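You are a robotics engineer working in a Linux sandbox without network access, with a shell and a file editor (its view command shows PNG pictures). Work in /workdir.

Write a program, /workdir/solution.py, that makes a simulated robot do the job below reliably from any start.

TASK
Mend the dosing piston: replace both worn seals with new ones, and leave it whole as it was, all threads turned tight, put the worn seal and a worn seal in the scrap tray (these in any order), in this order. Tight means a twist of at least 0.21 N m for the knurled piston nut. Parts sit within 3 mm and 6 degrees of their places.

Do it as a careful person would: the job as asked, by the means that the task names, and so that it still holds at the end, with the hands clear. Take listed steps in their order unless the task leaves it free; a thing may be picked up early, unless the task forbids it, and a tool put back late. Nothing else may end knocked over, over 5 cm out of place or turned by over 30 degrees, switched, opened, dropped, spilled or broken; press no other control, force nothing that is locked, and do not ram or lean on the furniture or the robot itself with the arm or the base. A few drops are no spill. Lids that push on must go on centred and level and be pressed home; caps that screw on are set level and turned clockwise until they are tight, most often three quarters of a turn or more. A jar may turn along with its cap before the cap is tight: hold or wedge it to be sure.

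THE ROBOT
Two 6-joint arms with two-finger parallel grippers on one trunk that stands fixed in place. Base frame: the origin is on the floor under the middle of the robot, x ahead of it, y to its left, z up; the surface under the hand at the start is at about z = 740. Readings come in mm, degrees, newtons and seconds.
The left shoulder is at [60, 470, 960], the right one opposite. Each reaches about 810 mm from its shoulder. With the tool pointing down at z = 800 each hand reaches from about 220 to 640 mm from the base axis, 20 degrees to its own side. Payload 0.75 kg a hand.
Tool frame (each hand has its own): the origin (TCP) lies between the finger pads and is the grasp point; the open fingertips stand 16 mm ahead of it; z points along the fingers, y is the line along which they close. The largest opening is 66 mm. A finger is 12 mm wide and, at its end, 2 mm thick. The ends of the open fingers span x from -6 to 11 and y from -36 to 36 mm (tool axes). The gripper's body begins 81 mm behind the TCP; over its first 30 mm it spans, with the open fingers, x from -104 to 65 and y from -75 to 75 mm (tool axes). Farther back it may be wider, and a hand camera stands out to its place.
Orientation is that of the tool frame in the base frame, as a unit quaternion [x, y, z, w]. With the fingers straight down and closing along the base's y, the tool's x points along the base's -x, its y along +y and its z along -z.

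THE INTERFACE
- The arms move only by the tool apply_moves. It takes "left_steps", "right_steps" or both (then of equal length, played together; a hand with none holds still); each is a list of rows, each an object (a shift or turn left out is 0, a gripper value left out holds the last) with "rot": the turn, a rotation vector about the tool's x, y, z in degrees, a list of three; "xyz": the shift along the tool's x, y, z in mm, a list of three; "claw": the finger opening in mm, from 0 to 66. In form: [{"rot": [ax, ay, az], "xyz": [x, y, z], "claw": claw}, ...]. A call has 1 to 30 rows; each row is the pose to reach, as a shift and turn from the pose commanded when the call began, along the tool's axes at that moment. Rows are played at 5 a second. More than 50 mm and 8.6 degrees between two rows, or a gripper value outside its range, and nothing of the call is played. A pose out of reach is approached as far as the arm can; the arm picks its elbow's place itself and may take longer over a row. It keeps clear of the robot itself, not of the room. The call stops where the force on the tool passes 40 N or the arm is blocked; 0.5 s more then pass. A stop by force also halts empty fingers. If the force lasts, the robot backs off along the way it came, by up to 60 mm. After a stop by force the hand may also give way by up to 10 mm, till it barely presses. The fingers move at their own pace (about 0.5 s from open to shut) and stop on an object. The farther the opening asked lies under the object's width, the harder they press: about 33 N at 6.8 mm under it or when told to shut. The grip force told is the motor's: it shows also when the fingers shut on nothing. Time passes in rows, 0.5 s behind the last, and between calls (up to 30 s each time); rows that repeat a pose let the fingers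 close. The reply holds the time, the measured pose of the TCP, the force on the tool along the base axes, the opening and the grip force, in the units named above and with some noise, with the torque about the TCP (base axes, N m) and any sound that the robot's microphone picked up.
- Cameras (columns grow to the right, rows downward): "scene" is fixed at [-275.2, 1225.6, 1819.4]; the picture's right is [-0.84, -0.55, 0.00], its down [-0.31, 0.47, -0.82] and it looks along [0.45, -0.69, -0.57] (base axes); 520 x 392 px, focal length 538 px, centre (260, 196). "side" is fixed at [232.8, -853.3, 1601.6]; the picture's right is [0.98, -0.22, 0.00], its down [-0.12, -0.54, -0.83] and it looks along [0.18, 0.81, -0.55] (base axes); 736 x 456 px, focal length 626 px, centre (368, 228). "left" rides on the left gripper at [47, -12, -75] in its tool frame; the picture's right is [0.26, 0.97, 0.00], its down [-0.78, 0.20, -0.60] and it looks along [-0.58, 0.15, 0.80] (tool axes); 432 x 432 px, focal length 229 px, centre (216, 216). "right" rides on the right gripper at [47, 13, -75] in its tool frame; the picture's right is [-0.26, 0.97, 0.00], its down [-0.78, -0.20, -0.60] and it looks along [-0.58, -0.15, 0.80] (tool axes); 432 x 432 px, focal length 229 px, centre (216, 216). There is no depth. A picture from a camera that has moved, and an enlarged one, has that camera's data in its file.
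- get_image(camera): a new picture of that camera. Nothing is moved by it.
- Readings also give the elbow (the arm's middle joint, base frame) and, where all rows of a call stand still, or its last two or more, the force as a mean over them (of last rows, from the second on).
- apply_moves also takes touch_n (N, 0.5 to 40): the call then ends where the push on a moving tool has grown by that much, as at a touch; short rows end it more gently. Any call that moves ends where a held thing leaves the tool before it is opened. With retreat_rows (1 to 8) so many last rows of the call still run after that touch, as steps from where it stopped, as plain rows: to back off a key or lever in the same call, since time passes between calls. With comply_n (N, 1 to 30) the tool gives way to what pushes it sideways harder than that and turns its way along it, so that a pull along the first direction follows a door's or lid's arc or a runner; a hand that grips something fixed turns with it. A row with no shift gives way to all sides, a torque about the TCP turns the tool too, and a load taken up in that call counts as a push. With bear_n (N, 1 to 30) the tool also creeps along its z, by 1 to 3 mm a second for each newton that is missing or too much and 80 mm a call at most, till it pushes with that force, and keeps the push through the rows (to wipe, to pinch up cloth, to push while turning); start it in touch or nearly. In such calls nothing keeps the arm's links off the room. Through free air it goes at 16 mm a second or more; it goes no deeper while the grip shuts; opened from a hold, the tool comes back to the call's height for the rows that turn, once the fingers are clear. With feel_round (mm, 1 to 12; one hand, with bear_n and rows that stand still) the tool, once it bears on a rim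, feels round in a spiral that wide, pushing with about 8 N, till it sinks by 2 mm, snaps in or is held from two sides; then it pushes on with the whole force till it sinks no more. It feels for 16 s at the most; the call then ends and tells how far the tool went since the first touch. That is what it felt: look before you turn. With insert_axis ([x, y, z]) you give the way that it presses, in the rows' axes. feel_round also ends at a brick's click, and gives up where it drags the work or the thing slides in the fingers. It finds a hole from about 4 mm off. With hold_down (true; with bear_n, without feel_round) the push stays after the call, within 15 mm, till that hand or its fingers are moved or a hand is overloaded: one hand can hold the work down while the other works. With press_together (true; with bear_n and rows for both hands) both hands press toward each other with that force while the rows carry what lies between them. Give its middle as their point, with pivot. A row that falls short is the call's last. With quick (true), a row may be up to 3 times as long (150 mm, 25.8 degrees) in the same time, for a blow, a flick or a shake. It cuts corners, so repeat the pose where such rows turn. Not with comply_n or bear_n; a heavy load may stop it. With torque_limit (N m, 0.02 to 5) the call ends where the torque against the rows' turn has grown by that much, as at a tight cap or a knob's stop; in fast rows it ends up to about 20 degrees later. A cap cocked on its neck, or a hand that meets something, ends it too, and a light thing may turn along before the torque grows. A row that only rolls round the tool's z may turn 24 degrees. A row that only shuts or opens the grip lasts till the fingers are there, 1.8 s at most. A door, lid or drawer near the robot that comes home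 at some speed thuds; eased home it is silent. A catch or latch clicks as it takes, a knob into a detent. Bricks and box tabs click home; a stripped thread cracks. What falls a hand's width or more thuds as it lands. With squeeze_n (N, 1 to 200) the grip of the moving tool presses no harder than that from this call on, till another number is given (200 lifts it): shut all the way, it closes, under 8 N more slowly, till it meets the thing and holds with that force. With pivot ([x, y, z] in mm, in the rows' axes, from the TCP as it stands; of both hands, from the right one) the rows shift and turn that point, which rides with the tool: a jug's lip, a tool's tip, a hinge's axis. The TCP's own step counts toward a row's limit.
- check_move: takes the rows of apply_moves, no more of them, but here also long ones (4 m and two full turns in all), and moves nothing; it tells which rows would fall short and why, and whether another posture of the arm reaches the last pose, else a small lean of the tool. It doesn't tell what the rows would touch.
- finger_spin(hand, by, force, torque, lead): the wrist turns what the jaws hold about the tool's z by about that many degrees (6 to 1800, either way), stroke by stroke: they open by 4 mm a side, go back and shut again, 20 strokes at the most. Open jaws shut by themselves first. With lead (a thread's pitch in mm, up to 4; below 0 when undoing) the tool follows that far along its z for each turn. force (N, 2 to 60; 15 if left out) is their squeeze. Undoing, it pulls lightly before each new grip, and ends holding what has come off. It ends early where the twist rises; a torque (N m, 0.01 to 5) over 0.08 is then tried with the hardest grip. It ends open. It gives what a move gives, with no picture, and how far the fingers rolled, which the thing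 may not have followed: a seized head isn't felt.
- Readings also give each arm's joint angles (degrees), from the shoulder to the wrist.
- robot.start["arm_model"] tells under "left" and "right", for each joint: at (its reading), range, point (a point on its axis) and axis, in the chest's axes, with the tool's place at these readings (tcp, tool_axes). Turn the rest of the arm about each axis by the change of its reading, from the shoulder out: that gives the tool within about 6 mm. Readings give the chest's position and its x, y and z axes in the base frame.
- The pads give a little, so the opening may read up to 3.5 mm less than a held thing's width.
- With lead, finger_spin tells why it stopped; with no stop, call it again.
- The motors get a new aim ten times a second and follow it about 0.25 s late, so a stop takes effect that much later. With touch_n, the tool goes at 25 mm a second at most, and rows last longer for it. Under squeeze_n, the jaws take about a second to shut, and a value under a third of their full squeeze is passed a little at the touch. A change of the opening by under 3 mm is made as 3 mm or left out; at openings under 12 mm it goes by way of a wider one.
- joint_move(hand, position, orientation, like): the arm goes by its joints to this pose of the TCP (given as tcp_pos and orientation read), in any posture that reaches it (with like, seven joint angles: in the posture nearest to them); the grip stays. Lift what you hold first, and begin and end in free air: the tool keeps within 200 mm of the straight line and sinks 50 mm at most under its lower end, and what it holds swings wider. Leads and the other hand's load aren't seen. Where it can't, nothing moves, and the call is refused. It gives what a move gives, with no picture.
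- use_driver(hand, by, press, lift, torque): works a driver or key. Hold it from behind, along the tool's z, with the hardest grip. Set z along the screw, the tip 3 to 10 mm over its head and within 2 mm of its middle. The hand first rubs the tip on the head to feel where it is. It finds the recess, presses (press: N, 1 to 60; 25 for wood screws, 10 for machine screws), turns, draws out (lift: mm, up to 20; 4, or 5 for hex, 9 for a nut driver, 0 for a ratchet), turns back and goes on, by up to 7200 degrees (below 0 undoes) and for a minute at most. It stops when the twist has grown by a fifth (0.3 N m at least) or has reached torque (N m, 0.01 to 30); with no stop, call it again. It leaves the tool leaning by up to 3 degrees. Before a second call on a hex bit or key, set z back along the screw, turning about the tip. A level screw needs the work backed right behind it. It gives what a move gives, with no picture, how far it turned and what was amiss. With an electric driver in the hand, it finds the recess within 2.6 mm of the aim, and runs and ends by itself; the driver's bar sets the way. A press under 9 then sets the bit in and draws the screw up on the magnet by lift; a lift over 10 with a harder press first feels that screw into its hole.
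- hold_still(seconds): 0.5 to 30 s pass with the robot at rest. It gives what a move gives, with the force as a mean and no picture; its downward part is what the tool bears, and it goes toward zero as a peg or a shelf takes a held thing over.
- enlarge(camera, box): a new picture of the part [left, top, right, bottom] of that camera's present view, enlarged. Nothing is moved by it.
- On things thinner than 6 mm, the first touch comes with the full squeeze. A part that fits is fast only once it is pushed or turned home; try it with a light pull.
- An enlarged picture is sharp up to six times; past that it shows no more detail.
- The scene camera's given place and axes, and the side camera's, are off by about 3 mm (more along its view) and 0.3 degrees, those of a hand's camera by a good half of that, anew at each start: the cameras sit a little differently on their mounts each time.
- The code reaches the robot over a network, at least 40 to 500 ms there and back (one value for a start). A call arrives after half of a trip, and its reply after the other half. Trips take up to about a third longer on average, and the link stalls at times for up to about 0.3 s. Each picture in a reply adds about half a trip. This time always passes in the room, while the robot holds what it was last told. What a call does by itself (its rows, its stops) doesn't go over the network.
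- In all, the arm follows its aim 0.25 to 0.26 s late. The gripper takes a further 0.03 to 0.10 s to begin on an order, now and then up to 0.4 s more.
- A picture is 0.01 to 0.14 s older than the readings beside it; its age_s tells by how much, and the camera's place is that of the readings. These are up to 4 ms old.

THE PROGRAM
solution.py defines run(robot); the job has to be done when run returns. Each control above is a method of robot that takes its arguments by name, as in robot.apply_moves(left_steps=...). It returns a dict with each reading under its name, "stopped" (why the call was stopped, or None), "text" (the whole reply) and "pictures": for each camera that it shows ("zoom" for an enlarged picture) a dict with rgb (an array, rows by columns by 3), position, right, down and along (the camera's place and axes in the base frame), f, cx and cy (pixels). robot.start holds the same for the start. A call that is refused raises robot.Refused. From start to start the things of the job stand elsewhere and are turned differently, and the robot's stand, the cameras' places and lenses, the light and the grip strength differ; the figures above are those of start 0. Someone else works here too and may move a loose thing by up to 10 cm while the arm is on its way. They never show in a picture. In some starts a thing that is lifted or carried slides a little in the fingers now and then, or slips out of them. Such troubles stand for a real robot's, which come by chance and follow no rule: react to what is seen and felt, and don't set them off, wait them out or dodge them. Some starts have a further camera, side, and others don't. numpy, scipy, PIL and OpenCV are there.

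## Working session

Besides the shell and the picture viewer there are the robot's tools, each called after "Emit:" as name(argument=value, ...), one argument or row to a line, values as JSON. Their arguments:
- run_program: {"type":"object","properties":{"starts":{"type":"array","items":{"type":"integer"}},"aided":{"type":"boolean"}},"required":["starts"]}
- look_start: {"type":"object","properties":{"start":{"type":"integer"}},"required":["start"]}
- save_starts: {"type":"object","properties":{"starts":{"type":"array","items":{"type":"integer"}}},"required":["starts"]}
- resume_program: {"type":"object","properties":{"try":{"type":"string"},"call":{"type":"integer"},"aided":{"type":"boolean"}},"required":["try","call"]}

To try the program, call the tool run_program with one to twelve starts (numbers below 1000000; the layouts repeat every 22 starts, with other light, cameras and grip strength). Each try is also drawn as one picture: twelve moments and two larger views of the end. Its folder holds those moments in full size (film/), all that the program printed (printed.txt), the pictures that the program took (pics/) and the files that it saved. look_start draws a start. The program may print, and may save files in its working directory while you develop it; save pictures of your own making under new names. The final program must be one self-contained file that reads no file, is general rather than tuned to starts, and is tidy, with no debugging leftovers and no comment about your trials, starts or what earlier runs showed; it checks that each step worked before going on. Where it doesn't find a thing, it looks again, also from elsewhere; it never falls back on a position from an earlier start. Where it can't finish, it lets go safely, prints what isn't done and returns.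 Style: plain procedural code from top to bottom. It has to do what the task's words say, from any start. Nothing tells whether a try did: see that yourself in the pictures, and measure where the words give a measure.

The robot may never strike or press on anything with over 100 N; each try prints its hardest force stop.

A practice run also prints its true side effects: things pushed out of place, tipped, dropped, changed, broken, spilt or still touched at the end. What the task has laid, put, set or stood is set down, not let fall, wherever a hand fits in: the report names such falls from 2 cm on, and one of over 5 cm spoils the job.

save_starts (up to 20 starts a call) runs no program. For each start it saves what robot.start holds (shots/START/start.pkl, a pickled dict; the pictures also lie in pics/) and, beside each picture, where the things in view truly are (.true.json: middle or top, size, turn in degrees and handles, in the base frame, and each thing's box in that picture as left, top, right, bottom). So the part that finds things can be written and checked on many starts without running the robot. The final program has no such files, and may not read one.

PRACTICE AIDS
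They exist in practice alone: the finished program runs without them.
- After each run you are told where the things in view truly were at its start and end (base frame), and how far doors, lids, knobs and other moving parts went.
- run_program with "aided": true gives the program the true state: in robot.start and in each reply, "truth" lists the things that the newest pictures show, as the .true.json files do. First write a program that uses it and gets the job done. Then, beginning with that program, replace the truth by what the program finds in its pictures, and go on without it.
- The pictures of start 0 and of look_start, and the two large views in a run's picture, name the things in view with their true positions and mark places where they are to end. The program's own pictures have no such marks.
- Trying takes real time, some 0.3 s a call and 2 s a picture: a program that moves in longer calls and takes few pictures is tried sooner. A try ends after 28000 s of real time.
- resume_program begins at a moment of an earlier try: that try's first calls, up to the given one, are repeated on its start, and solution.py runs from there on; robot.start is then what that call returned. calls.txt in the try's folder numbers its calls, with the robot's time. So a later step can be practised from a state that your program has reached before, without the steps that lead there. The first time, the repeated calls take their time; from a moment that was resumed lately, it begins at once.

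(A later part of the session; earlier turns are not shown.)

```bash
cd /workdir; cat > tools_list.py <<'E'
import pickle,numpy as np,json,glob
for i in range(22):
    s=pickle.load(open(f'shots/{i}/start.pkl','rb'))
    th={}
    for f in glob.glob(f'shots/{i}/pics/*.true.json'):
        for t in json.load(open(f))['things']:
            if 'centre' in t: th[(t['name'],tuple(t['centre']))]=t
    print('==',i,list(s['pictures'].keys()),'L',s['left_tcp_pos'],'R',s['right_tcp_pos'],'chest',s['chest position'], s['arm_model']['left']['point'][1])
    for c in ('scene','side'):
        if c in s['pictures']: print('    ',c,s['pictures'][c]['position'],s['pictures'][c]['f'],s['pictures'][c]['rgb'].shape)
    for (n,c),t in sorted(th.items()):
        if 'spares box ' in n: continue
        print('   ',n,c,t.get('size'),t.get('yaw'),t.get('foot_top_z'))
E
python3 tools_list.py
```

```text
== 0 ['scene', 'right', 'left', 'side'] L [309.2, 282.0, 1126.8] R [342.9, -79.9, 1027.0] chest [0.1, -0.0, 960.0] [60.0, 470.0, 0.0]
     scene [-275.2 1225.6 1819.4] 538.5 (392, 520, 3)
     side [ 232.8 -853.3 1601.6] 626.4 (456, 736, 3)
    follower plate (542.0, 163.0, 858.0) [46.0, 44.0, 11.0] -90.0 [853.0, 864.0]
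    guide ring (542.0, 163.0, 834.0) [49.0, 47.0, 16.0] -90.0 [826.0, 842.0]
    knurled piston nut (542.0, 163.0, 872.0) [30.0, 29.0, 16.0] -90.0 [864.0, 880.0]
    new seal (406.0, 1.0, 745.0) [50.0, 48.0, 11.0] 19.0 [740.0, 751.0]
    new seal (639.0, 78.0, 745.0) [50.0, 48.0, 11.0] -90.0 [740.0, 751.0]
    scrap tray (410.0, 182.0, 754.0) [100.0, 140.0, 28.0] -119.0 [740.0, 768.0]
    white spares box (522.0, -222.0, 741.0) [163.0, 133.0, 3.0] -90.0 [740.0, 743.0]
    worn seal (542.0, 163.0, 820.0) [50.0, 48.0, 11.0] -90.0 [815.0, 826.0]
    worn seal (542.0, 163.0, 847.0) [50.0, 48.0, 11.0] -90.0 [842.0, 853.0]
== 1 ['scene', 'right', 'left', 'side'] L [371.6, 343.2, 1117.0] R [287.7, 1.4, 1026.5] chest [-0.0, 0.1, 960.2] [60.0, 470.0, 0.0]
     scene [ -53.2 1056.5 1623.2] 538.5 (392, 520, 3)
     side [ -159.7 -1027.4  1850.1] 626.4 (456, 736, 3)
    bronze silencer (454.0, 467.0, 770.0) [16.0, 16.0, 46.0] -90.0 [747.0, 793.0]
    coil plug (377.0, 443.0, 754.0) [22.0, 32.0, 28.0] -90.0 [740.0, 768.0]
    follower plate (442.0, 163.0, 858.0) [46.0, 44.0, 11.0] -90.0 [853.0, 864.0]
    guide ring (442.0, 163.0, 834.0) [49.0, 47.0, 16.0] -90.0 [826.0, 842.0]
    knurled piston nut (442.0, 163.0, 872.0) [30.0, 29.0, 16.0] -90.0 [864.0, 880.0]
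    new seal (297.0, 55.0, 745.0) [50.0, 48.0, 11.0] -176.0 [740.0, 751.0]
    new seal (548.0, 206.0, 745.0) [50.0, 48.0, 11.0] -124.0 [740.0, 751.0]
    scrap tray (347.0, 263.0, 754.0) [100.0, 140.0, 28.0] -59.0 [740.0, 768.0]
    worn seal (442.0, 163.0, 820.0) [50.0, 48.0, 11.0] -90.0 [815.0, 826.0]
    worn seal (442.0, 163.0, 847.0) [50.0, 48.0, 11.0] -90.0 [842.0, 853.0]
== 2 ['scene', 'right', 'left', 'side'] L [266.5, 114.3, 1073.5] R [326.3, -135.9, 1028.1] chest [-0.1, 0.1, 960.1] [60.0, 470.0, 0.0]
     scene [ 485.3 -885.8 1602.9] 538.5 (392, 520, 3)
     side [  41.1  -46.2 1700.2] 624.6 (456, 736, 3)
    follower plate (392.0, 63.0, 858.0) [46.0, 44.0, 11.0] -90.0 [853.0, 864.0]
    guide ring (392.0, 63.0, 834.0) [49.0, 47.0, 16.0] -90.0 [826.0, 842.0]
    knurled piston nut (392.0, 63.0, 872.0) [30.0, 29.0, 16.0] -90.0 [864.0, 880.0]
    new seal (363.0, -94.0, 745.0) [50.0, 48.0, 11.0] 148.0 [740.0, 751.0]
    new seal (466.0, -128.0, 745.0) [50.0, 48.0, 11.0] 30.0 [740.0, 751.0]
    scrap tray (410.0, 191.0, 754.0) [100.0, 140.0, 28.0] -69.0 [740.0, 768.0]
    white spares box (372.0, -322.0, 741.0) [163.0, 133.0, 3.0] -90.0 [740.0, 743.0]
    worn seal (392.0, 63.0, 820.0) [50.0, 48.0, 11.0] -90.0 [815.0, 826.0]
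    worn seal (392.0, 63.0, 847.0) [50.0, 48.0, 11.0] -90.0 [842.0, 853.0]
== 3 ['scene', 'right', 'left', 'side'] L [309.3, 282.3, 1142.0] R [345.6, -67.2, 1026.7] chest [-0.2, 0.2, 960.0] [60.0, 470.0, 0.0]
     scene [  82.6  714.3 1443.1] 538.5 (392, 520, 3)
     side [ -20.9 -559.5 1846. ] 626.4 (456, 736, 3)
    follower plate (392.0, 113.0, 858.0) [46.0, 44.0, 11.0] -90.0 [853.0, 864.0]
    guide ring (392.0, 113.0, 834.0) [49.0, 47.0, 16.0] -90.0 [826.0, 842.0]
    knurled piston nut (392.0, 113.0, 872.0) [30.0, 29.0, 16.0] -90.0 [864.0, 880.0]
    new seal (293.0, 8.0, 745.0) [50.0, 48.0, 11.0] 128.0 [740.0, 751.0]
    new seal (316.0, 103.0, 745.0) [50.0, 48.0, 11.0] -81.0 [740.0, 751.0]
    white spares box (372.0, -272.0, 741.0) [163.0, 133.0, 3.0] -90.0 [740.0, 743.0]
    worn seal (392.0, 113.0, 820.0) [50.0, 48.0, 11.0] -90.0 [815.0, 826.0]
    worn seal (392.0, 113.0, 847.0) [50.0, 48.0, 11.0] -90.0 [842.0, 853.0]
== 4 ['scene', 'right', 'left', 'side'] L [272.4, 226.5, 1156.1] R [346.6, -61.2, 1026.8] chest [-0.1, -0.1, 959.7] [60.0, 470.0, 0.0]
     scene [-196.4 -461.6 1168.8] 538.5 (392, 520, 3)
     side [  69.2  637.1 1505. ] 626.4 (456, 736, 3)
    follower plate (442.0, 113.0, 858.0) [46.0, 44.0, 11.0] -90.0 [853.0, 864.0]
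    guide ring (442.0, 113.0, 834.0) [49.0, 47.0, 16.0] -90.0 [826.0, 842.0]
    knurled piston nut (442.0, 113.0, 872.0) [30.0, 29.0, 16.0] -90.0 [864.0, 880.0]
    new seal (324.0, 54.0, 745.0) [50.0, 48.0, 11.0] 142.0 [740.0, 751.0]
    new seal (502.0, -10.0, 745.0) [50.0, 48.0, 11.0] 66.0 [740.0, 751.0]
    white spares box (422.0, -272.0, 741.0) [163.0, 133.0, 3.0] -90.0 [740.0, 743.0]
    worn seal (442.0, 113.0, 820.0) [50.0, 48.0, 11.0] -90.0 [815.0, 826.0]
    worn seal (442.0, 113.0, 847.0) [50.0, 48.0, 11.0] -90.0 [842.0, 853.0]
== 5 ['scene', 'right', 'left', 'side'] L [320.9, 328.7, 1099.0] R [349.7, -38.2, 1026.8] chest [-0.1, 0.1, 959.9] [60.0, 470.0, 0.0]
     scene [  35.7 1007.8 1598.9] 538.5 (392, 520, 3)
     side [ 607.1  718.3 1397.1] 550.8 (456, 736, 3)
    follower plate (392.0, 163.0, 858.0) [46.0, 44.0, 11.0] -90.0 [853.0, 864.0]
    guide ring (392.0, 163.0, 834.0) [49.0, 47.0, 16.0] -90.0 [826.0, 842.0]
    knurled piston nut (392.0, 163.0, 872.0) [30.0, 29.0, 16.0] -90.0 [864.0, 880.0]
    new seal (447.0, 30.0, 745.0) [50.0, 48.0, 11.0] 54.0 [740.0, 751.0]
    new seal (473.0, 163.0, 745.0) [50.0, 48.0, 11.0] 102.0 [740.0, 751.0]
    white spares box (372.0, -222.0, 741.0) [163.0, 133.0, 3.0] -90.0 [740.0, 743.0]
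    worn seal (392.0, 163.0, 820.0) [50.0, 48.0, 11.0] -90.0 [815.0, 826.0]
    worn seal (392.0, 163.0, 847.0) [50.0, 48.0, 11.0] -90.0 [842.0, 853.0]
== 6 ['scene', 'right', 'left', 'side'] L [283.3, 213.6, 1149.1] R [285.0, -39.6, 1049.3] chest [-0.1, -0.0, 960.1] [60.0, 470.0, 0.0]
     scene [ 224.1 -490.8 1469.8] 520.3 (392, 520, 3)
     side [  122.7 -1051.   1958. ] 626.4 (456, 736, 3)
    follower plate (442.0, 113.0, 858.0) [46.0, 44.0, 11.0] -90.0 [853.0, 864.0]
    guide ring (442.0, 113.0, 834.0) [49.0, 47.0, 16.0] -90.0 [826.0, 842.0]
    knurled piston nut (442.0, 113.0, 872.0) [30.0, 29.0, 16.0] -90.0 [864.0, 880.0]
    new seal (338.0, -4.0, 745.0) [50.0, 48.0, 11.0] 103.0 [740.0, 751.0]
    new seal (421.0, -54.0, 745.0) [50.0, 48.0, 11.0] 124.0 [740.0, 751.0]
    scrap tray (364.0, 200.0, 754.0) [100.0, 140.0, 28.0] -56.0 [740.0, 768.0]
    white spares box (422.0, -272.0, 741.0) [163.0, 133.0, 3.0] -90.0 [740.0, 743.0]
    worn seal (442.0, 113.0, 820.0) [50.0, 48.0, 11.0] -90.0 [815.0, 826.0]
    worn seal (442.0, 113.0, 847.0) [50.0, 48.0, 11.0] -90.0 [842.0, 853.0]
== 7 ['scene', 'right', 'left', 'side'] L [349.2, 48.6, 1026.1] R [336.5, -249.1, 1099.8] chest [-0.1, -0.1, 959.9] [60.0, 470.0, 0.0]
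     scene [-628.7 -348.4 1538.9] 538.5 (392, 520, 3)
     side [ 446.2  995.3 1538.9] 626.4 (456, 736, 3)
    bronze silencer (652.0, 80.0, 770.0) [16.0, 16.0, 46.0] -135.0 [747.0, 793.0]
    coil plug (579.0, 117.0, 754.0) [22.0, 32.0, 28.0] -135.0 [740.0, 768.0]
    follower plate (427.0, -127.0, 858.0) [46.0, 44.0, 11.0] -135.0 [853.0, 864.0]
    guide ring (427.0, -127.0, 834.0) [49.0, 47.0, 16.0] -135.0 [826.0, 842.0]
    knurled coil nut (534.0, 163.0, 748.0) [24.0, 23.0, 16.0] 45.0 [740.0, 756.0]
    knurled coil nut (576.0, 205.0, 748.0) [24.0, 23.0, 16.0] 45.0 [740.0, 756.0]
    knurled piston nut (427.0, -127.0, 872.0) [30.0, 29.0, 16.0] -135.0 [864.0, 880.0]
    new seal (321.0, -21.0, 745.0) [50.0, 48.0, 11.0] 166.0 [740.0, 751.0]
    new seal (356.0, -206.0, 745.0) [50.0, 48.0, 11.0] 29.0 [740.0, 751.0]
    piston leaflet (598.0, -320.0, 873.0) [420.0, 193.0, 265.0] -129.0 [740.0, 1005.0]
    scrap tray (515.0, -3.0, 754.0) [100.0, 140.0, 28.0] -140.0 [740.0, 768.0]
    worn seal (427.0, -127.0, 820.0) [50.0, 48.0, 11.0] -135.0 [815.0, 826.0]
    worn seal (427.0, -127.0, 847.0) [50.0, 48.0, 11.0] -135.0 [842.0, 853.0]
== 8 ['scene', 'right', 'left', 'side'] L [303.4, 182.5, 1073.5] R [284.5, -46.1, 1061.4] chest [-0.0, -0.2, 960.0] [60.0, 470.0, 0.0]
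     scene [ -68.6 1319.3 1749.9] 538.5 (392, 520, 3)
     side [ 131.   708.7 1362.8] 550.6 (456, 736, 3)
    bronze silencer (454.0, 367.0, 770.0) [16.0, 16.0, 46.0] -90.0 [747.0, 793.0]
    coil plug (377.0, 343.0, 754.0) [22.0, 32.0, 28.0] -90.0 [740.0, 768.0]
    coil plug (377.0, 403.0, 754.0) [22.0, 32.0, 28.0] -90.0 [740.0, 768.0]
    follower plate (442.0, 63.0, 858.0) [46.0, 44.0, 11.0] -90.0 [853.0, 864.0]
    guide ring (442.0, 63.0, 834.0) [49.0, 47.0, 16.0] -90.0 [826.0, 842.0]
    knurled coil nut (312.0, 343.0, 748.0) [24.0, 23.0, 16.0] 90.0 [740.0, 756.0]
    knurled coil nut (312.0, 403.0, 748.0) [24.0, 23.0, 16.0] 90.0 [740.0, 756.0]
    knurled piston nut (442.0, 63.0, 872.0) [30.0, 29.0, 16.0] -90.0 [864.0, 880.0]
    new seal (353.0, 77.0, 745.0) [50.0, 48.0, 11.0] -66.0 [740.0, 751.0]
    new seal (495.0, 131.0, 745.0) [50.0, 48.0, 11.0] -178.0 [740.0, 751.0]
    scrap tray (375.0, 199.0, 754.0) [100.0, 140.0, 28.0] -90.0 [740.0, 768.0]
    worn seal (442.0, 63.0, 820.0) [50.0, 48.0, 11.0] -90.0 [815.0, 826.0]
    worn seal (442.0, 63.0, 847.0) [50.0, 48.0, 11.0] -90.0 [842.0, 853.0]
== 9 ['scene', 'right', 'left', 'side'] L [288.6, 0.4, 1055.4] R [278.6, -219.9, 1135.0] chest [0.0, 0.1, 960.0] [60.0, 470.0, 0.0]
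     scene [ 503.1  539.  1477.6] 533.9 (392, 520, 3)
     side [-247.1 -365.6 1477.6] 626.4 (456, 736, 3)
    bronze silencer (616.0, 45.0, 770.0) [16.0, 16.0, 46.0] -135.0 [747.0, 793.0]
    coil plug (544.0, 82.0, 754.0) [22.0, 32.0, 28.0] -135.0 [740.0, 768.0]
    coil plug (587.0, 124.0, 754.0) [22.0, 32.0, 28.0] -135.0 [740.0, 768.0]
    follower plate (392.0, -162.0, 858.0) [46.0, 44.0, 11.0] -135.0 [853.0, 864.0]
    guide ring (392.0, -162.0, 834.0) [49.0, 47.0, 16.0] -135.0 [826.0, 842.0]
    knurled coil nut (498.0, 128.0, 748.0) [24.0, 23.0, 16.0] 45.0 [740.0, 756.0]
    knurled coil nut (541.0, 170.0, 748.0) [24.0, 23.0, 16.0] 45.0 [740.0, 756.0]
    knurled piston nut (392.0, -162.0, 872.0) [30.0, 29.0, 16.0] -135.0 [864.0, 880.0]
    new seal (274.0, -51.0, 745.0) [50.0, 48.0, 11.0] -144.0 [740.0, 751.0]
    new seal (432.0, -264.0, 745.0) [50.0, 48.0, 11.0] -130.0 [740.0, 751.0]
    scrap tray (424.0, -46.0, 754.0) [100.0, 140.0, 28.0] -125.0 [740.0, 768.0]
    worn seal (392.0, -162.0, 820.0) [50.0, 48.0, 11.0] -135.0 [815.0, 826.0]
    worn seal (392.0, -162.0, 847.0) [50.0, 48.0, 11.0] -135.0 [842.0, 853.0]
== 10 ['scene', 'right', 'left', 'side'] L [342.7, 240.6, 1081.7] R [283.3, -51.6, 1079.1] chest [-0.0, -0.0, 960.1] [60.0, 470.0, 0.0]
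     scene [ 172.7 -641.1 1102.4] 527.9 (392, 520, 3)
     side [ 603.5  593.5 1559.6] 552.0 (456, 736, 3)
    bronze silencer (454.0, 417.0, 770.0) [16.0, 16.0, 46.0] -90.0 [747.0, 793.0]
    coil plug (377.0, 393.0, 754.0) [22.0, 32.0, 28.0] -90.0 [740.0, 768.0]
    coil plug (377.0, 453.0, 754.0) [22.0, 32.0, 28.0] -90.0 [740.0, 768.0]
    follower plate (442.0, 113.0, 858.0) [46.0, 44.0, 11.0] -90.0 [853.0, 864.0]
    guide ring (442.0, 113.0, 834.0) [49.0, 47.0, 16.0] -90.0 [826.0, 842.0]
    knurled coil nut (312.0, 393.0, 748.0) [24.0, 23.0, 16.0] 90.0 [740.0, 756.0]
    knurled piston nut (442.0, 113.0, 872.0) [30.0, 29.0, 16.0] -90.0 [864.0, 880.0]
    new seal (404.0, 12.0, 745.0) [50.0, 48.0, 11.0] -171.0 [740.0, 751.0]
    new seal (485.0, -15.0, 745.0) [50.0, 48.0, 11.0] -97.0 [740.0, 751.0]
    pressure gauge (510.0, 417.0, 778.0) [40.0, 20.0, 62.0] -90.0 [747.0, 809.0]
    scrap tray (348.0, 220.0, 754.0) [100.0, 140.0, 28.0] -53.0 [740.0, 768.0]
    worn seal (442.0, 113.0, 820.0) [50.0, 48.0, 11.0] -90.0 [815.0, 826.0]
    worn seal (442.0, 113.0, 847.0) [50.0, 48.0, 11.0] -90.0 [842.0, 853.0]
== 11 ['scene', 'right', 'left', 'side'] L [370.6, 355.4, 1107.1] R [394.8, -471.1, 1034.5] chest [-0.1, 0.1, 960.0] [60.0, 470.0, 0.0]
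     scene [  60.9 -659.7 1636.1] 471.9 (392, 520, 3)
     side [ -227.7 -1187.9  2089.8] 626.4 (456, 736, 3)
    coil plug (427.0, 493.0, 754.0) [22.0, 32.0, 28.0] -90.0 [740.0, 768.0]
    filter cartridge (552.0, -382.0, 750.0) [44.0, 42.0, 20.0] -90.0 [740.0, 760.0]
    follower plate (492.0, 213.0, 858.0) [46.0, 44.0, 11.0] -90.0 [853.0, 864.0]
    fuse carton (462.0, -387.0, 750.0) [56.0, 36.0, 20.0] -96.0 [740.0, 760.0]
    guide ring (492.0, 213.0, 834.0) [49.0, 47.0, 16.0] -90.0 [826.0, 842.0]
    knurled coil nut (362.0, 493.0, 748.0) [24.0, 23.0, 16.0] 90.0 [740.0, 756.0]
    knurled piston nut (492.0, 213.0, 872.0) [30.0, 29.0, 16.0] -90.0 [864.0, 880.0]
    new seal (379.0, 123.0, 745.0) [50.0, 48.0, 11.0] 101.0 [740.0, 751.0]
    new seal (501.0, 96.0, 745.0) [50.0, 48.0, 11.0] -144.0 [740.0, 751.0]
    scrap tray (383.0, 276.0, 754.0) [100.0, 140.0, 28.0] -120.0 [740.0, 768.0]
    seal tin (372.0, -383.0, 750.0) [50.0, 50.0, 20.0] -78.0 [740.0, 760.0]
    worn seal (492.0, 213.0, 820.0) [50.0, 48.0, 11.0] -90.0 [815.0, 826.0]
    worn seal (492.0, 213.0, 847.0) [50.0, 48.0, 11.0] -90.0 [842.0, 853.0]
== 12 ['scene', 'right', 'left', 'side'] L [351.7, 325.3, 1123.4] R [287.3, -5.4, 1051.1] chest [0.0, -0.2, 960.0] [60.0, 470.0, 0.0]
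     scene [  75.9  779.5 1461.4] 538.5 (392, 520, 3)
     side [ 421.1 -369.2 1614.1] 538.6 (456, 736, 3)
    bronze silencer (404.0, 417.0, 770.0) [16.0, 16.0, 46.0] -90.0 [747.0, 793.0]
    bronze silencer (404.0, 487.0, 770.0) [16.0, 16.0, 46.0] -90.0 [747.0, 793.0]
    coil plug (327.0, 393.0, 754.0) [22.0, 32.0, 28.0] -90.0 [740.0, 768.0]
    follower plate (392.0, 113.0, 858.0) [46.0, 44.0, 11.0] -90.0 [853.0, 864.0]
    guide ring (392.0, 113.0, 834.0) [49.0, 47.0, 16.0] -90.0 [826.0, 842.0]
    knurled piston nut (392.0, 113.0, 872.0) [30.0, 29.0, 16.0] -90.0 [864.0, 880.0]
    new seal (222.0, 6.0, 745.0) [50.0, 48.0, 11.0] -47.0 [740.0, 751.0]
    new seal (506.0, 133.0, 745.0) [50.0, 48.0, 11.0] 94.0 [740.0, 751.0]
    pressure gauge (460.0, 417.0, 778.0) [40.0, 20.0, 62.0] -90.0 [747.0, 809.0]
    scrap tray (399.0, 245.0, 754.0) [100.0, 140.0, 28.0] -93.0 [740.0, 768.0]
    worn seal (392.0, 113.0, 820.0) [50.0, 48.0, 11.0] -90.0 [815.0, 826.0]
    worn seal (392.0, 113.0, 847.0) [50.0, 48.0, 11.0] -90.0 [842.0, 853.0]
== 13 ['scene', 'right', 'left', 'side'] L [362.2, 207.8, 1028.7] R [280.1, -66.9, 1072.5] chest [0.1, -0.0, 960.2] [60.0, 470.0, 0.0]
     scene [ 174.9 -712.8 1131.3] 529.1 (392, 520, 3)
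     side [ 420.3 -701.1 1825.8] 626.4 (456, 736, 3)
    bronze silencer (404.0, 368.0, 770.0) [16.0, 16.0, 46.0] -90.0 [747.0, 793.0]
    bronze silencer (404.0, 438.0, 770.0) [16.0, 16.0, 46.0] -90.0 [747.0, 793.0]
    coil plug (327.0, 343.0, 754.0) [22.0, 32.0, 28.0] -90.0 [740.0, 768.0]
    coil plug (327.0, 403.0, 754.0) [22.0, 32.0, 28.0] -90.0 [740.0, 768.0]
    fittings block (432.0, 403.0, 749.0) [130.0, 100.0, 19.0] -90.0 [740.0, 759.0]
    follower plate (392.0, 63.0, 858.0) [46.0, 44.0, 11.0] -90.0 [853.0, 864.0]
    guide ring (392.0, 63.0, 834.0) [49.0, 47.0, 16.0] -90.0 [826.0, 842.0]
    knurled coil nut (262.0, 343.0, 748.0) [24.0, 23.0, 16.0] 90.0 [740.0, 756.0]
    knurled piston nut (392.0, 63.0, 872.0) [30.0, 29.0, 16.0] -90.0 [864.0, 880.0]
    new seal (274.0, 95.0, 745.0) [50.0, 48.0, 11.0] -103.0 [740.0, 751.0]
    new seal (442.0, -17.0, 745.0) [50.0, 48.0, 11.0] -73.0 [740.0, 751.0]
    pressure gauge (460.0, 368.0, 778.0) [40.0, 20.0, 62.0] -90.0 [747.0, 809.0]
    scrap tray (336.0, 204.0, 754.0) [100.0, 140.0, 28.0] -82.0 [740.0, 768.0]
    worn seal (392.0, 63.0, 820.0) [50.0, 48.0, 11.0] -90.0 [815.0, 826.0]
    worn seal (392.0, 63.0, 847.0) [50.0, 48.0, 11.0] -90.0 [842.0, 853.0]
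== 14 ['scene', 'right', 'left', 'side'] L [365.0, 384.3, 1084.8] R [351.1, -15.6, 1025.4] chest [0.1, -0.1, 960.1] [60.0, 470.0, 0.0]
     scene [-205.1  918.6 1638.7] 538.5 (392, 520, 3)
     side [ 471.5 1080.5 1638.7] 626.4 (456, 736, 3)
    bronze silencer (454.0, 467.0, 770.0) [16.0, 16.0, 46.0] -90.0 [747.0, 793.0]
    coil plug (377.0, 443.0, 754.0) [22.0, 32.0, 28.0] -90.0 [740.0, 768.0]
    coil plug (377.0, 503.0, 754.0) [22.0, 32.0, 28.0] -90.0 [740.0, 768.0]
    follower plate (442.0, 163.0, 858.0) [46.0, 44.0, 11.0] -90.0 [853.0, 864.0]
    guide ring (442.0, 163.0, 834.0) [49.0, 47.0, 16.0] -90.0 [826.0, 842.0]
    knurled coil nut (312.0, 443.0, 748.0) [24.0, 23.0, 16.0] 90.0 [740.0, 756.0]
    knurled piston nut (442.0, 163.0, 872.0) [30.0, 29.0, 16.0] -90.0 [864.0, 880.0]
    new seal (348.0, 156.0, 745.0) [50.0, 48.0, 11.0] -125.0 [740.0, 751.0]
    new seal (500.0, 74.0, 745.0) [50.0, 48.0, 11.0] -107.0 [740.0, 751.0]
    pressure gauge (510.0, 467.0, 778.0) [40.0, 20.0, 62.0] -90.0 [747.0, 809.0]
    worn seal (442.0, 163.0, 820.0) [50.0, 48.0, 11.0] -90.0 [815.0, 826.0]
    worn seal (442.0, 163.0, 847.0) [50.0, 48.0, 11.0] -90.0 [842.0, 853.0]
== 15 ['scene', 'right', 'left', 'side'] L [311.2, 279.8, 1125.6] R [349.5, -40.5, 1026.3] chest [0.0, -0.0, 960.1] [60.0, 470.0, 0.0]
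     scene [-138.6 1078.7 1405. ] 538.5 (392, 520, 3)
     side [ 644.9  618.9 1543.8] 626.4 (456, 736, 3)
    follower plate (442.0, 113.0, 858.0) [46.0, 44.0, 11.0] -90.0 [853.0, 864.0]
    guide ring (442.0, 113.0, 834.0) [49.0, 47.0, 16.0] -90.0 [826.0, 842.0]
    knurled piston nut (442.0, 113.0, 872.0) [30.0, 29.0, 16.0] -90.0 [864.0, 880.0]
    new seal (519.0, 35.0, 745.0) [50.0, 48.0, 11.0] 26.0 [740.0, 751.0]
    new seal (519.0, 170.0, 745.0) [50.0, 48.0, 11.0] 56.0 [740.0, 751.0]
    scrap tray (339.0, 225.0, 754.0) [100.0, 140.0, 28.0] -116.0 [740.0, 768.0]
    white spares box (422.0, -272.0, 741.0) [163.0, 133.0, 3.0] -90.0 [740.0, 743.0]
    worn seal (442.0, 113.0, 820.0) [50.0, 48.0, 11.0] -90.0 [815.0, 826.0]
    worn seal (442.0, 113.0, 847.0) [50.0, 48.0, 11.0] -90.0 [842.0, 853.0]
== 16 ['scene', 'right', 'left', 'side'] L [332.8, 119.3, 1051.7] R [329.9, -124.4, 1028.1] chest [-0.1, 0.0, 959.8] [60.0, 470.0, 0.0]
     scene [-223.8 -442.3 1335.4] 538.5 (392, 520, 3)
     side [ -21.2  983.7 1499.8] 626.4 (456, 736, 3)
    bronze silencer (454.0, 317.0, 770.0) [16.0, 16.0, 46.0] -90.0 [747.0, 793.0]
    coil plug (377.0, 293.0, 754.0) [22.0, 32.0, 28.0] -90.0 [740.0, 768.0]
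    follower plate (442.0, 13.0, 858.0) [46.0, 44.0, 11.0] -90.0 [853.0, 864.0]
    guide ring (442.0, 13.0, 834.0) [49.0, 47.0, 16.0] -90.0 [826.0, 842.0]
    knurled coil nut (312.0, 293.0, 748.0) [24.0, 23.0, 16.0] 90.0 [740.0, 756.0]
    knurled piston nut (442.0, 13.0, 872.0) [30.0, 29.0, 16.0] -90.0 [864.0, 880.0]
    new seal (297.0, -35.0, 745.0) [50.0, 48.0, 11.0] 140.0 [740.0, 751.0]
    new seal (483.0, -130.0, 745.0) [50.0, 48.0, 11.0] 101.0 [740.0, 751.0]
    pressure gauge (510.0, 317.0, 778.0) [40.0, 20.0, 62.0] -90.0 [747.0, 809.0]
    scrap tray (445.0, 146.0, 754.0) [100.0, 140.0, 28.0] -78.0 [740.0, 768.0]
    worn seal (442.0, 13.0, 820.0) [50.0, 48.0, 11.0] -90.0 [815.0, 826.0]
    worn seal (442.0, 13.0, 847.0) [50.0, 48.0, 11.0] -90.0 [842.0, 853.0]
== 17 ['scene', 'right', 'left', 'side'] L [375.0, 271.9, 1029.1] R [283.7, -49.1, 1049.6] chest [-0.0, -0.1, 959.9] [60.0, 470.0, 0.0]
     scene [ 200.   770.8 1382.6] 480.9 (392, 520, 3)
     side [ -150.4 -1018.3  1786.2] 626.4 (456, 736, 3)
    bronze silencer (504.0, 468.0, 770.0) [16.0, 16.0, 46.0] -90.0 [747.0, 793.0]
    coil plug (427.0, 443.0, 754.0) [22.0, 32.0, 28.0] -90.0 [740.0, 768.0]
    follower plate (492.0, 163.0, 858.0) [46.0, 44.0, 11.0] -90.0 [853.0, 864.0]
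    guide ring (492.0, 163.0, 834.0) [49.0, 47.0, 16.0] -90.0 [826.0, 842.0]
    knurled coil nut (362.0, 443.0, 748.0) [24.0, 23.0, 16.0] 90.0 [740.0, 756.0]
    knurled piston nut (492.0, 163.0, 872.0) [30.0, 29.0, 16.0] -90.0 [864.0, 880.0]
    new seal (442.0, -18.0, 745.0) [50.0, 48.0, 11.0] 173.0 [740.0, 751.0]
    new seal (571.0, 96.0, 745.0) [50.0, 48.0, 11.0] -57.0 [740.0, 751.0]
    scrap tray (529.0, 278.0, 754.0) [100.0, 140.0, 28.0] -121.0 [740.0, 768.0]
    worn seal (492.0, 163.0, 820.0) [50.0, 48.0, 11.0] -90.0 [815.0, 826.0]
    worn seal (492.0, 163.0, 847.0) [50.0, 48.0, 11.0] -90.0 [842.0, 853.0]
== 18 ['scene', 'right', 'left', 'side'] L [278.8, 77.1, 1077.3] R [330.6, -122.9, 1028.3] chest [0.2, 0.0, 960.2] [60.0, 470.0, 0.0]
     scene [ 108.5 -751.  1149. ] 502.9 (392, 520, 3)
     side [-145.5  752.6 2199.5] 626.4 (456, 736, 3)
    follower plate (442.0, 13.0, 858.0) [46.0, 44.0, 11.0] -90.0 [853.0, 864.0]
    guide ring (442.0, 13.0, 834.0) [49.0, 47.0, 16.0] -90.0 [826.0, 842.0]
    knurled coil nut (312.0, 293.0, 748.0) [24.0, 23.0, 16.0] 90.0 [740.0, 756.0]
    knurled piston nut (442.0, 13.0, 872.0) [30.0, 29.0, 16.0] -90.0 [864.0, 880.0]
    new seal (449.0, 129.0, 745.0) [50.0, 48.0, 11.0] -55.0 [740.0, 751.0]
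    new seal (509.0, -140.0, 745.0) [50.0, 48.0, 11.0] -39.0 [740.0, 751.0]
    scrap tray (378.0, -144.0, 754.0) [100.0, 140.0, 28.0] 76.0 [740.0, 768.0]
    worn seal (442.0, 13.0, 820.0) [50.0, 48.0, 11.0] -90.0 [815.0, 826.0]
    worn seal (442.0, 13.0, 847.0) [50.0, 48.0, 11.0] -90.0 [842.0, 853.0]
== 19 ['scene', 'right', 'left', 'side'] L [329.0, 325.0, 1105.1] R [285.7, -36.0, 1052.0] chest [0.0, -0.0, 960.1] [60.0, 470.0, 0.0]
     scene [ 117.3  817.6 1353.4] 538.5 (392, 520, 3)
     side [-127.9 1425.3 1718.2] 626.4 (456, 736, 3)
    follower plate (492.0, 213.0, 858.0) [46.0, 44.0, 11.0] -90.0 [853.0, 864.0]
    guide ring (492.0, 213.0, 834.0) [49.0, 47.0, 16.0] -90.0 [826.0, 842.0]
    knurled coil nut (362.0, 493.0, 748.0) [24.0, 23.0, 16.0] 90.0 [740.0, 756.0]
    knurled piston nut (492.0, 213.0, 872.0) [30.0, 29.0, 16.0] -90.0 [864.0, 880.0]
    new seal (528.0, 32.0, 745.0) [50.0, 48.0, 11.0] 67.0 [740.0, 751.0]
    new seal (585.0, 144.0, 745.0) [50.0, 48.0, 11.0] -121.0 [740.0, 751.0]
    scrap tray (358.0, 277.0, 754.0) [100.0, 140.0, 28.0] 60.0 [740.0, 768.0]
    white spares box (472.0, -172.0, 741.0) [163.0, 133.0, 3.0] -90.0 [740.0, 743.0]
    worn seal (492.0, 213.0, 820.0) [50.0, 48.0, 11.0] -90.0 [815.0, 826.0]
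    worn seal (492.0, 213.0, 847.0) [50.0, 48.0, 11.0] -90.0 [842.0, 853.0]
== 20 ['scene', 'right', 'left', 'side'] L [312.8, 279.1, 1156.0] R [287.1, -12.0, 1026.4] chest [0.0, 0.1, 960.0] [60.0, 470.0, 0.0]
     scene [-371.  1258.9 1794.8] 538.5 (392, 520, 3)
     side [ 201.8  804.6 1391.4] 588.0 (456, 736, 3)
    follower plate (442.0, 113.0, 858.0) [46.0, 44.0, 11.0] -90.0 [853.0, 864.0]
    guide ring (442.0, 113.0, 834.0) [49.0, 47.0, 16.0] -90.0 [826.0, 842.0]
    knurled piston nut (442.0, 113.0, 872.0) [30.0, 29.0, 16.0] -90.0 [864.0, 880.0]
    new seal (275.0, 129.0, 745.0) [50.0, 48.0, 11.0] -109.0 [740.0, 751.0]
    new seal (458.0, -6.0, 745.0) [50.0, 48.0, 11.0] -84.0 [740.0, 751.0]
    scrap tray (450.0, 254.0, 754.0) [100.0, 140.0, 28.0] -87.0 [740.0, 768.0]
    white spares box (422.0, -272.0, 741.0) [163.0, 133.0, 3.0] -90.0 [740.0, 743.0]
    worn seal (442.0, 113.0, 820.0) [50.0, 48.0, 11.0] -90.0 [815.0, 826.0]
    worn seal (442.0, 113.0, 847.0) [50.0, 48.0, 11.0] -90.0 [842.0, 853.0]
== 21 ['scene', 'right', 'left', 'side'] L [276.9, 221.4, 1150.7] R [287.1, 11.4, 1025.8] chest [-0.2, 0.1, 959.9] [60.0, 470.0, 0.0]
     scene [-380.3 -639.4 1182.5] 538.5 (392, 520, 3)
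     side [  94.   545.9 1589.2] 626.4 (456, 736, 3)
    follower plate (392.0, 163.0, 858.0) [46.0, 44.0, 11.0] -90.0 [853.0, 864.0]
    guide ring (392.0, 163.0, 834.0) [49.0, 47.0, 16.0] -90.0 [826.0, 842.0]
    knurled piston nut (392.0, 163.0, 872.0) [30.0, 29.0, 16.0] -90.0 [864.0, 880.0]
    new seal (454.0, 54.0, 745.0) [50.0, 48.0, 11.0] 116.0 [740.0, 751.0]
    new seal (465.0, 128.0, 745.0) [50.0, 48.0, 11.0] 179.0 [740.0, 751.0]
    white spares box (372.0, -222.0, 741.0) [163.0, 133.0, 3.0] -90.0 [740.0, 743.0]
    worn seal (392.0, 163.0, 820.0) [50.0, 48.0, 11.0] -90.0 [815.0, 826.0]
    worn seal (392.0, 163.0, 847.0) [50.0, 48.0, 11.0] -90.0 [842.0, 853.0]
```

```bash
cd /workdir; mkdir -p v; cat > mont.py <<'E'
import pickle,numpy as np,cv2,sys
def mont(ids,name):
    rows=[]
    for i in ids:
        s=pickle.load(open(f'shots/{i}/start.pkl','rb'))
        ims=[]
        for c in ('scene','side','left','right'):
            im=s['pictures'][c]['rgb'][:,:,::-1].copy()
            im=cv2.resize(im,(int(im.shape[1]*400/im.shape[0]),400))
            cv2.putText(im,f'{i} {c}',(5,20),0,0.6,(0,255,255),2)
            ims.append(im)
        rows.append(np.hstack(ims))
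    cv2.imwrite(name,np.vstack(rows))
for k in range(0,22,4):
    mont(range(k,min(22,k+4)),f'v/m{k}.jpg')
E
python3 mont.py
```

```text
(no output)
```

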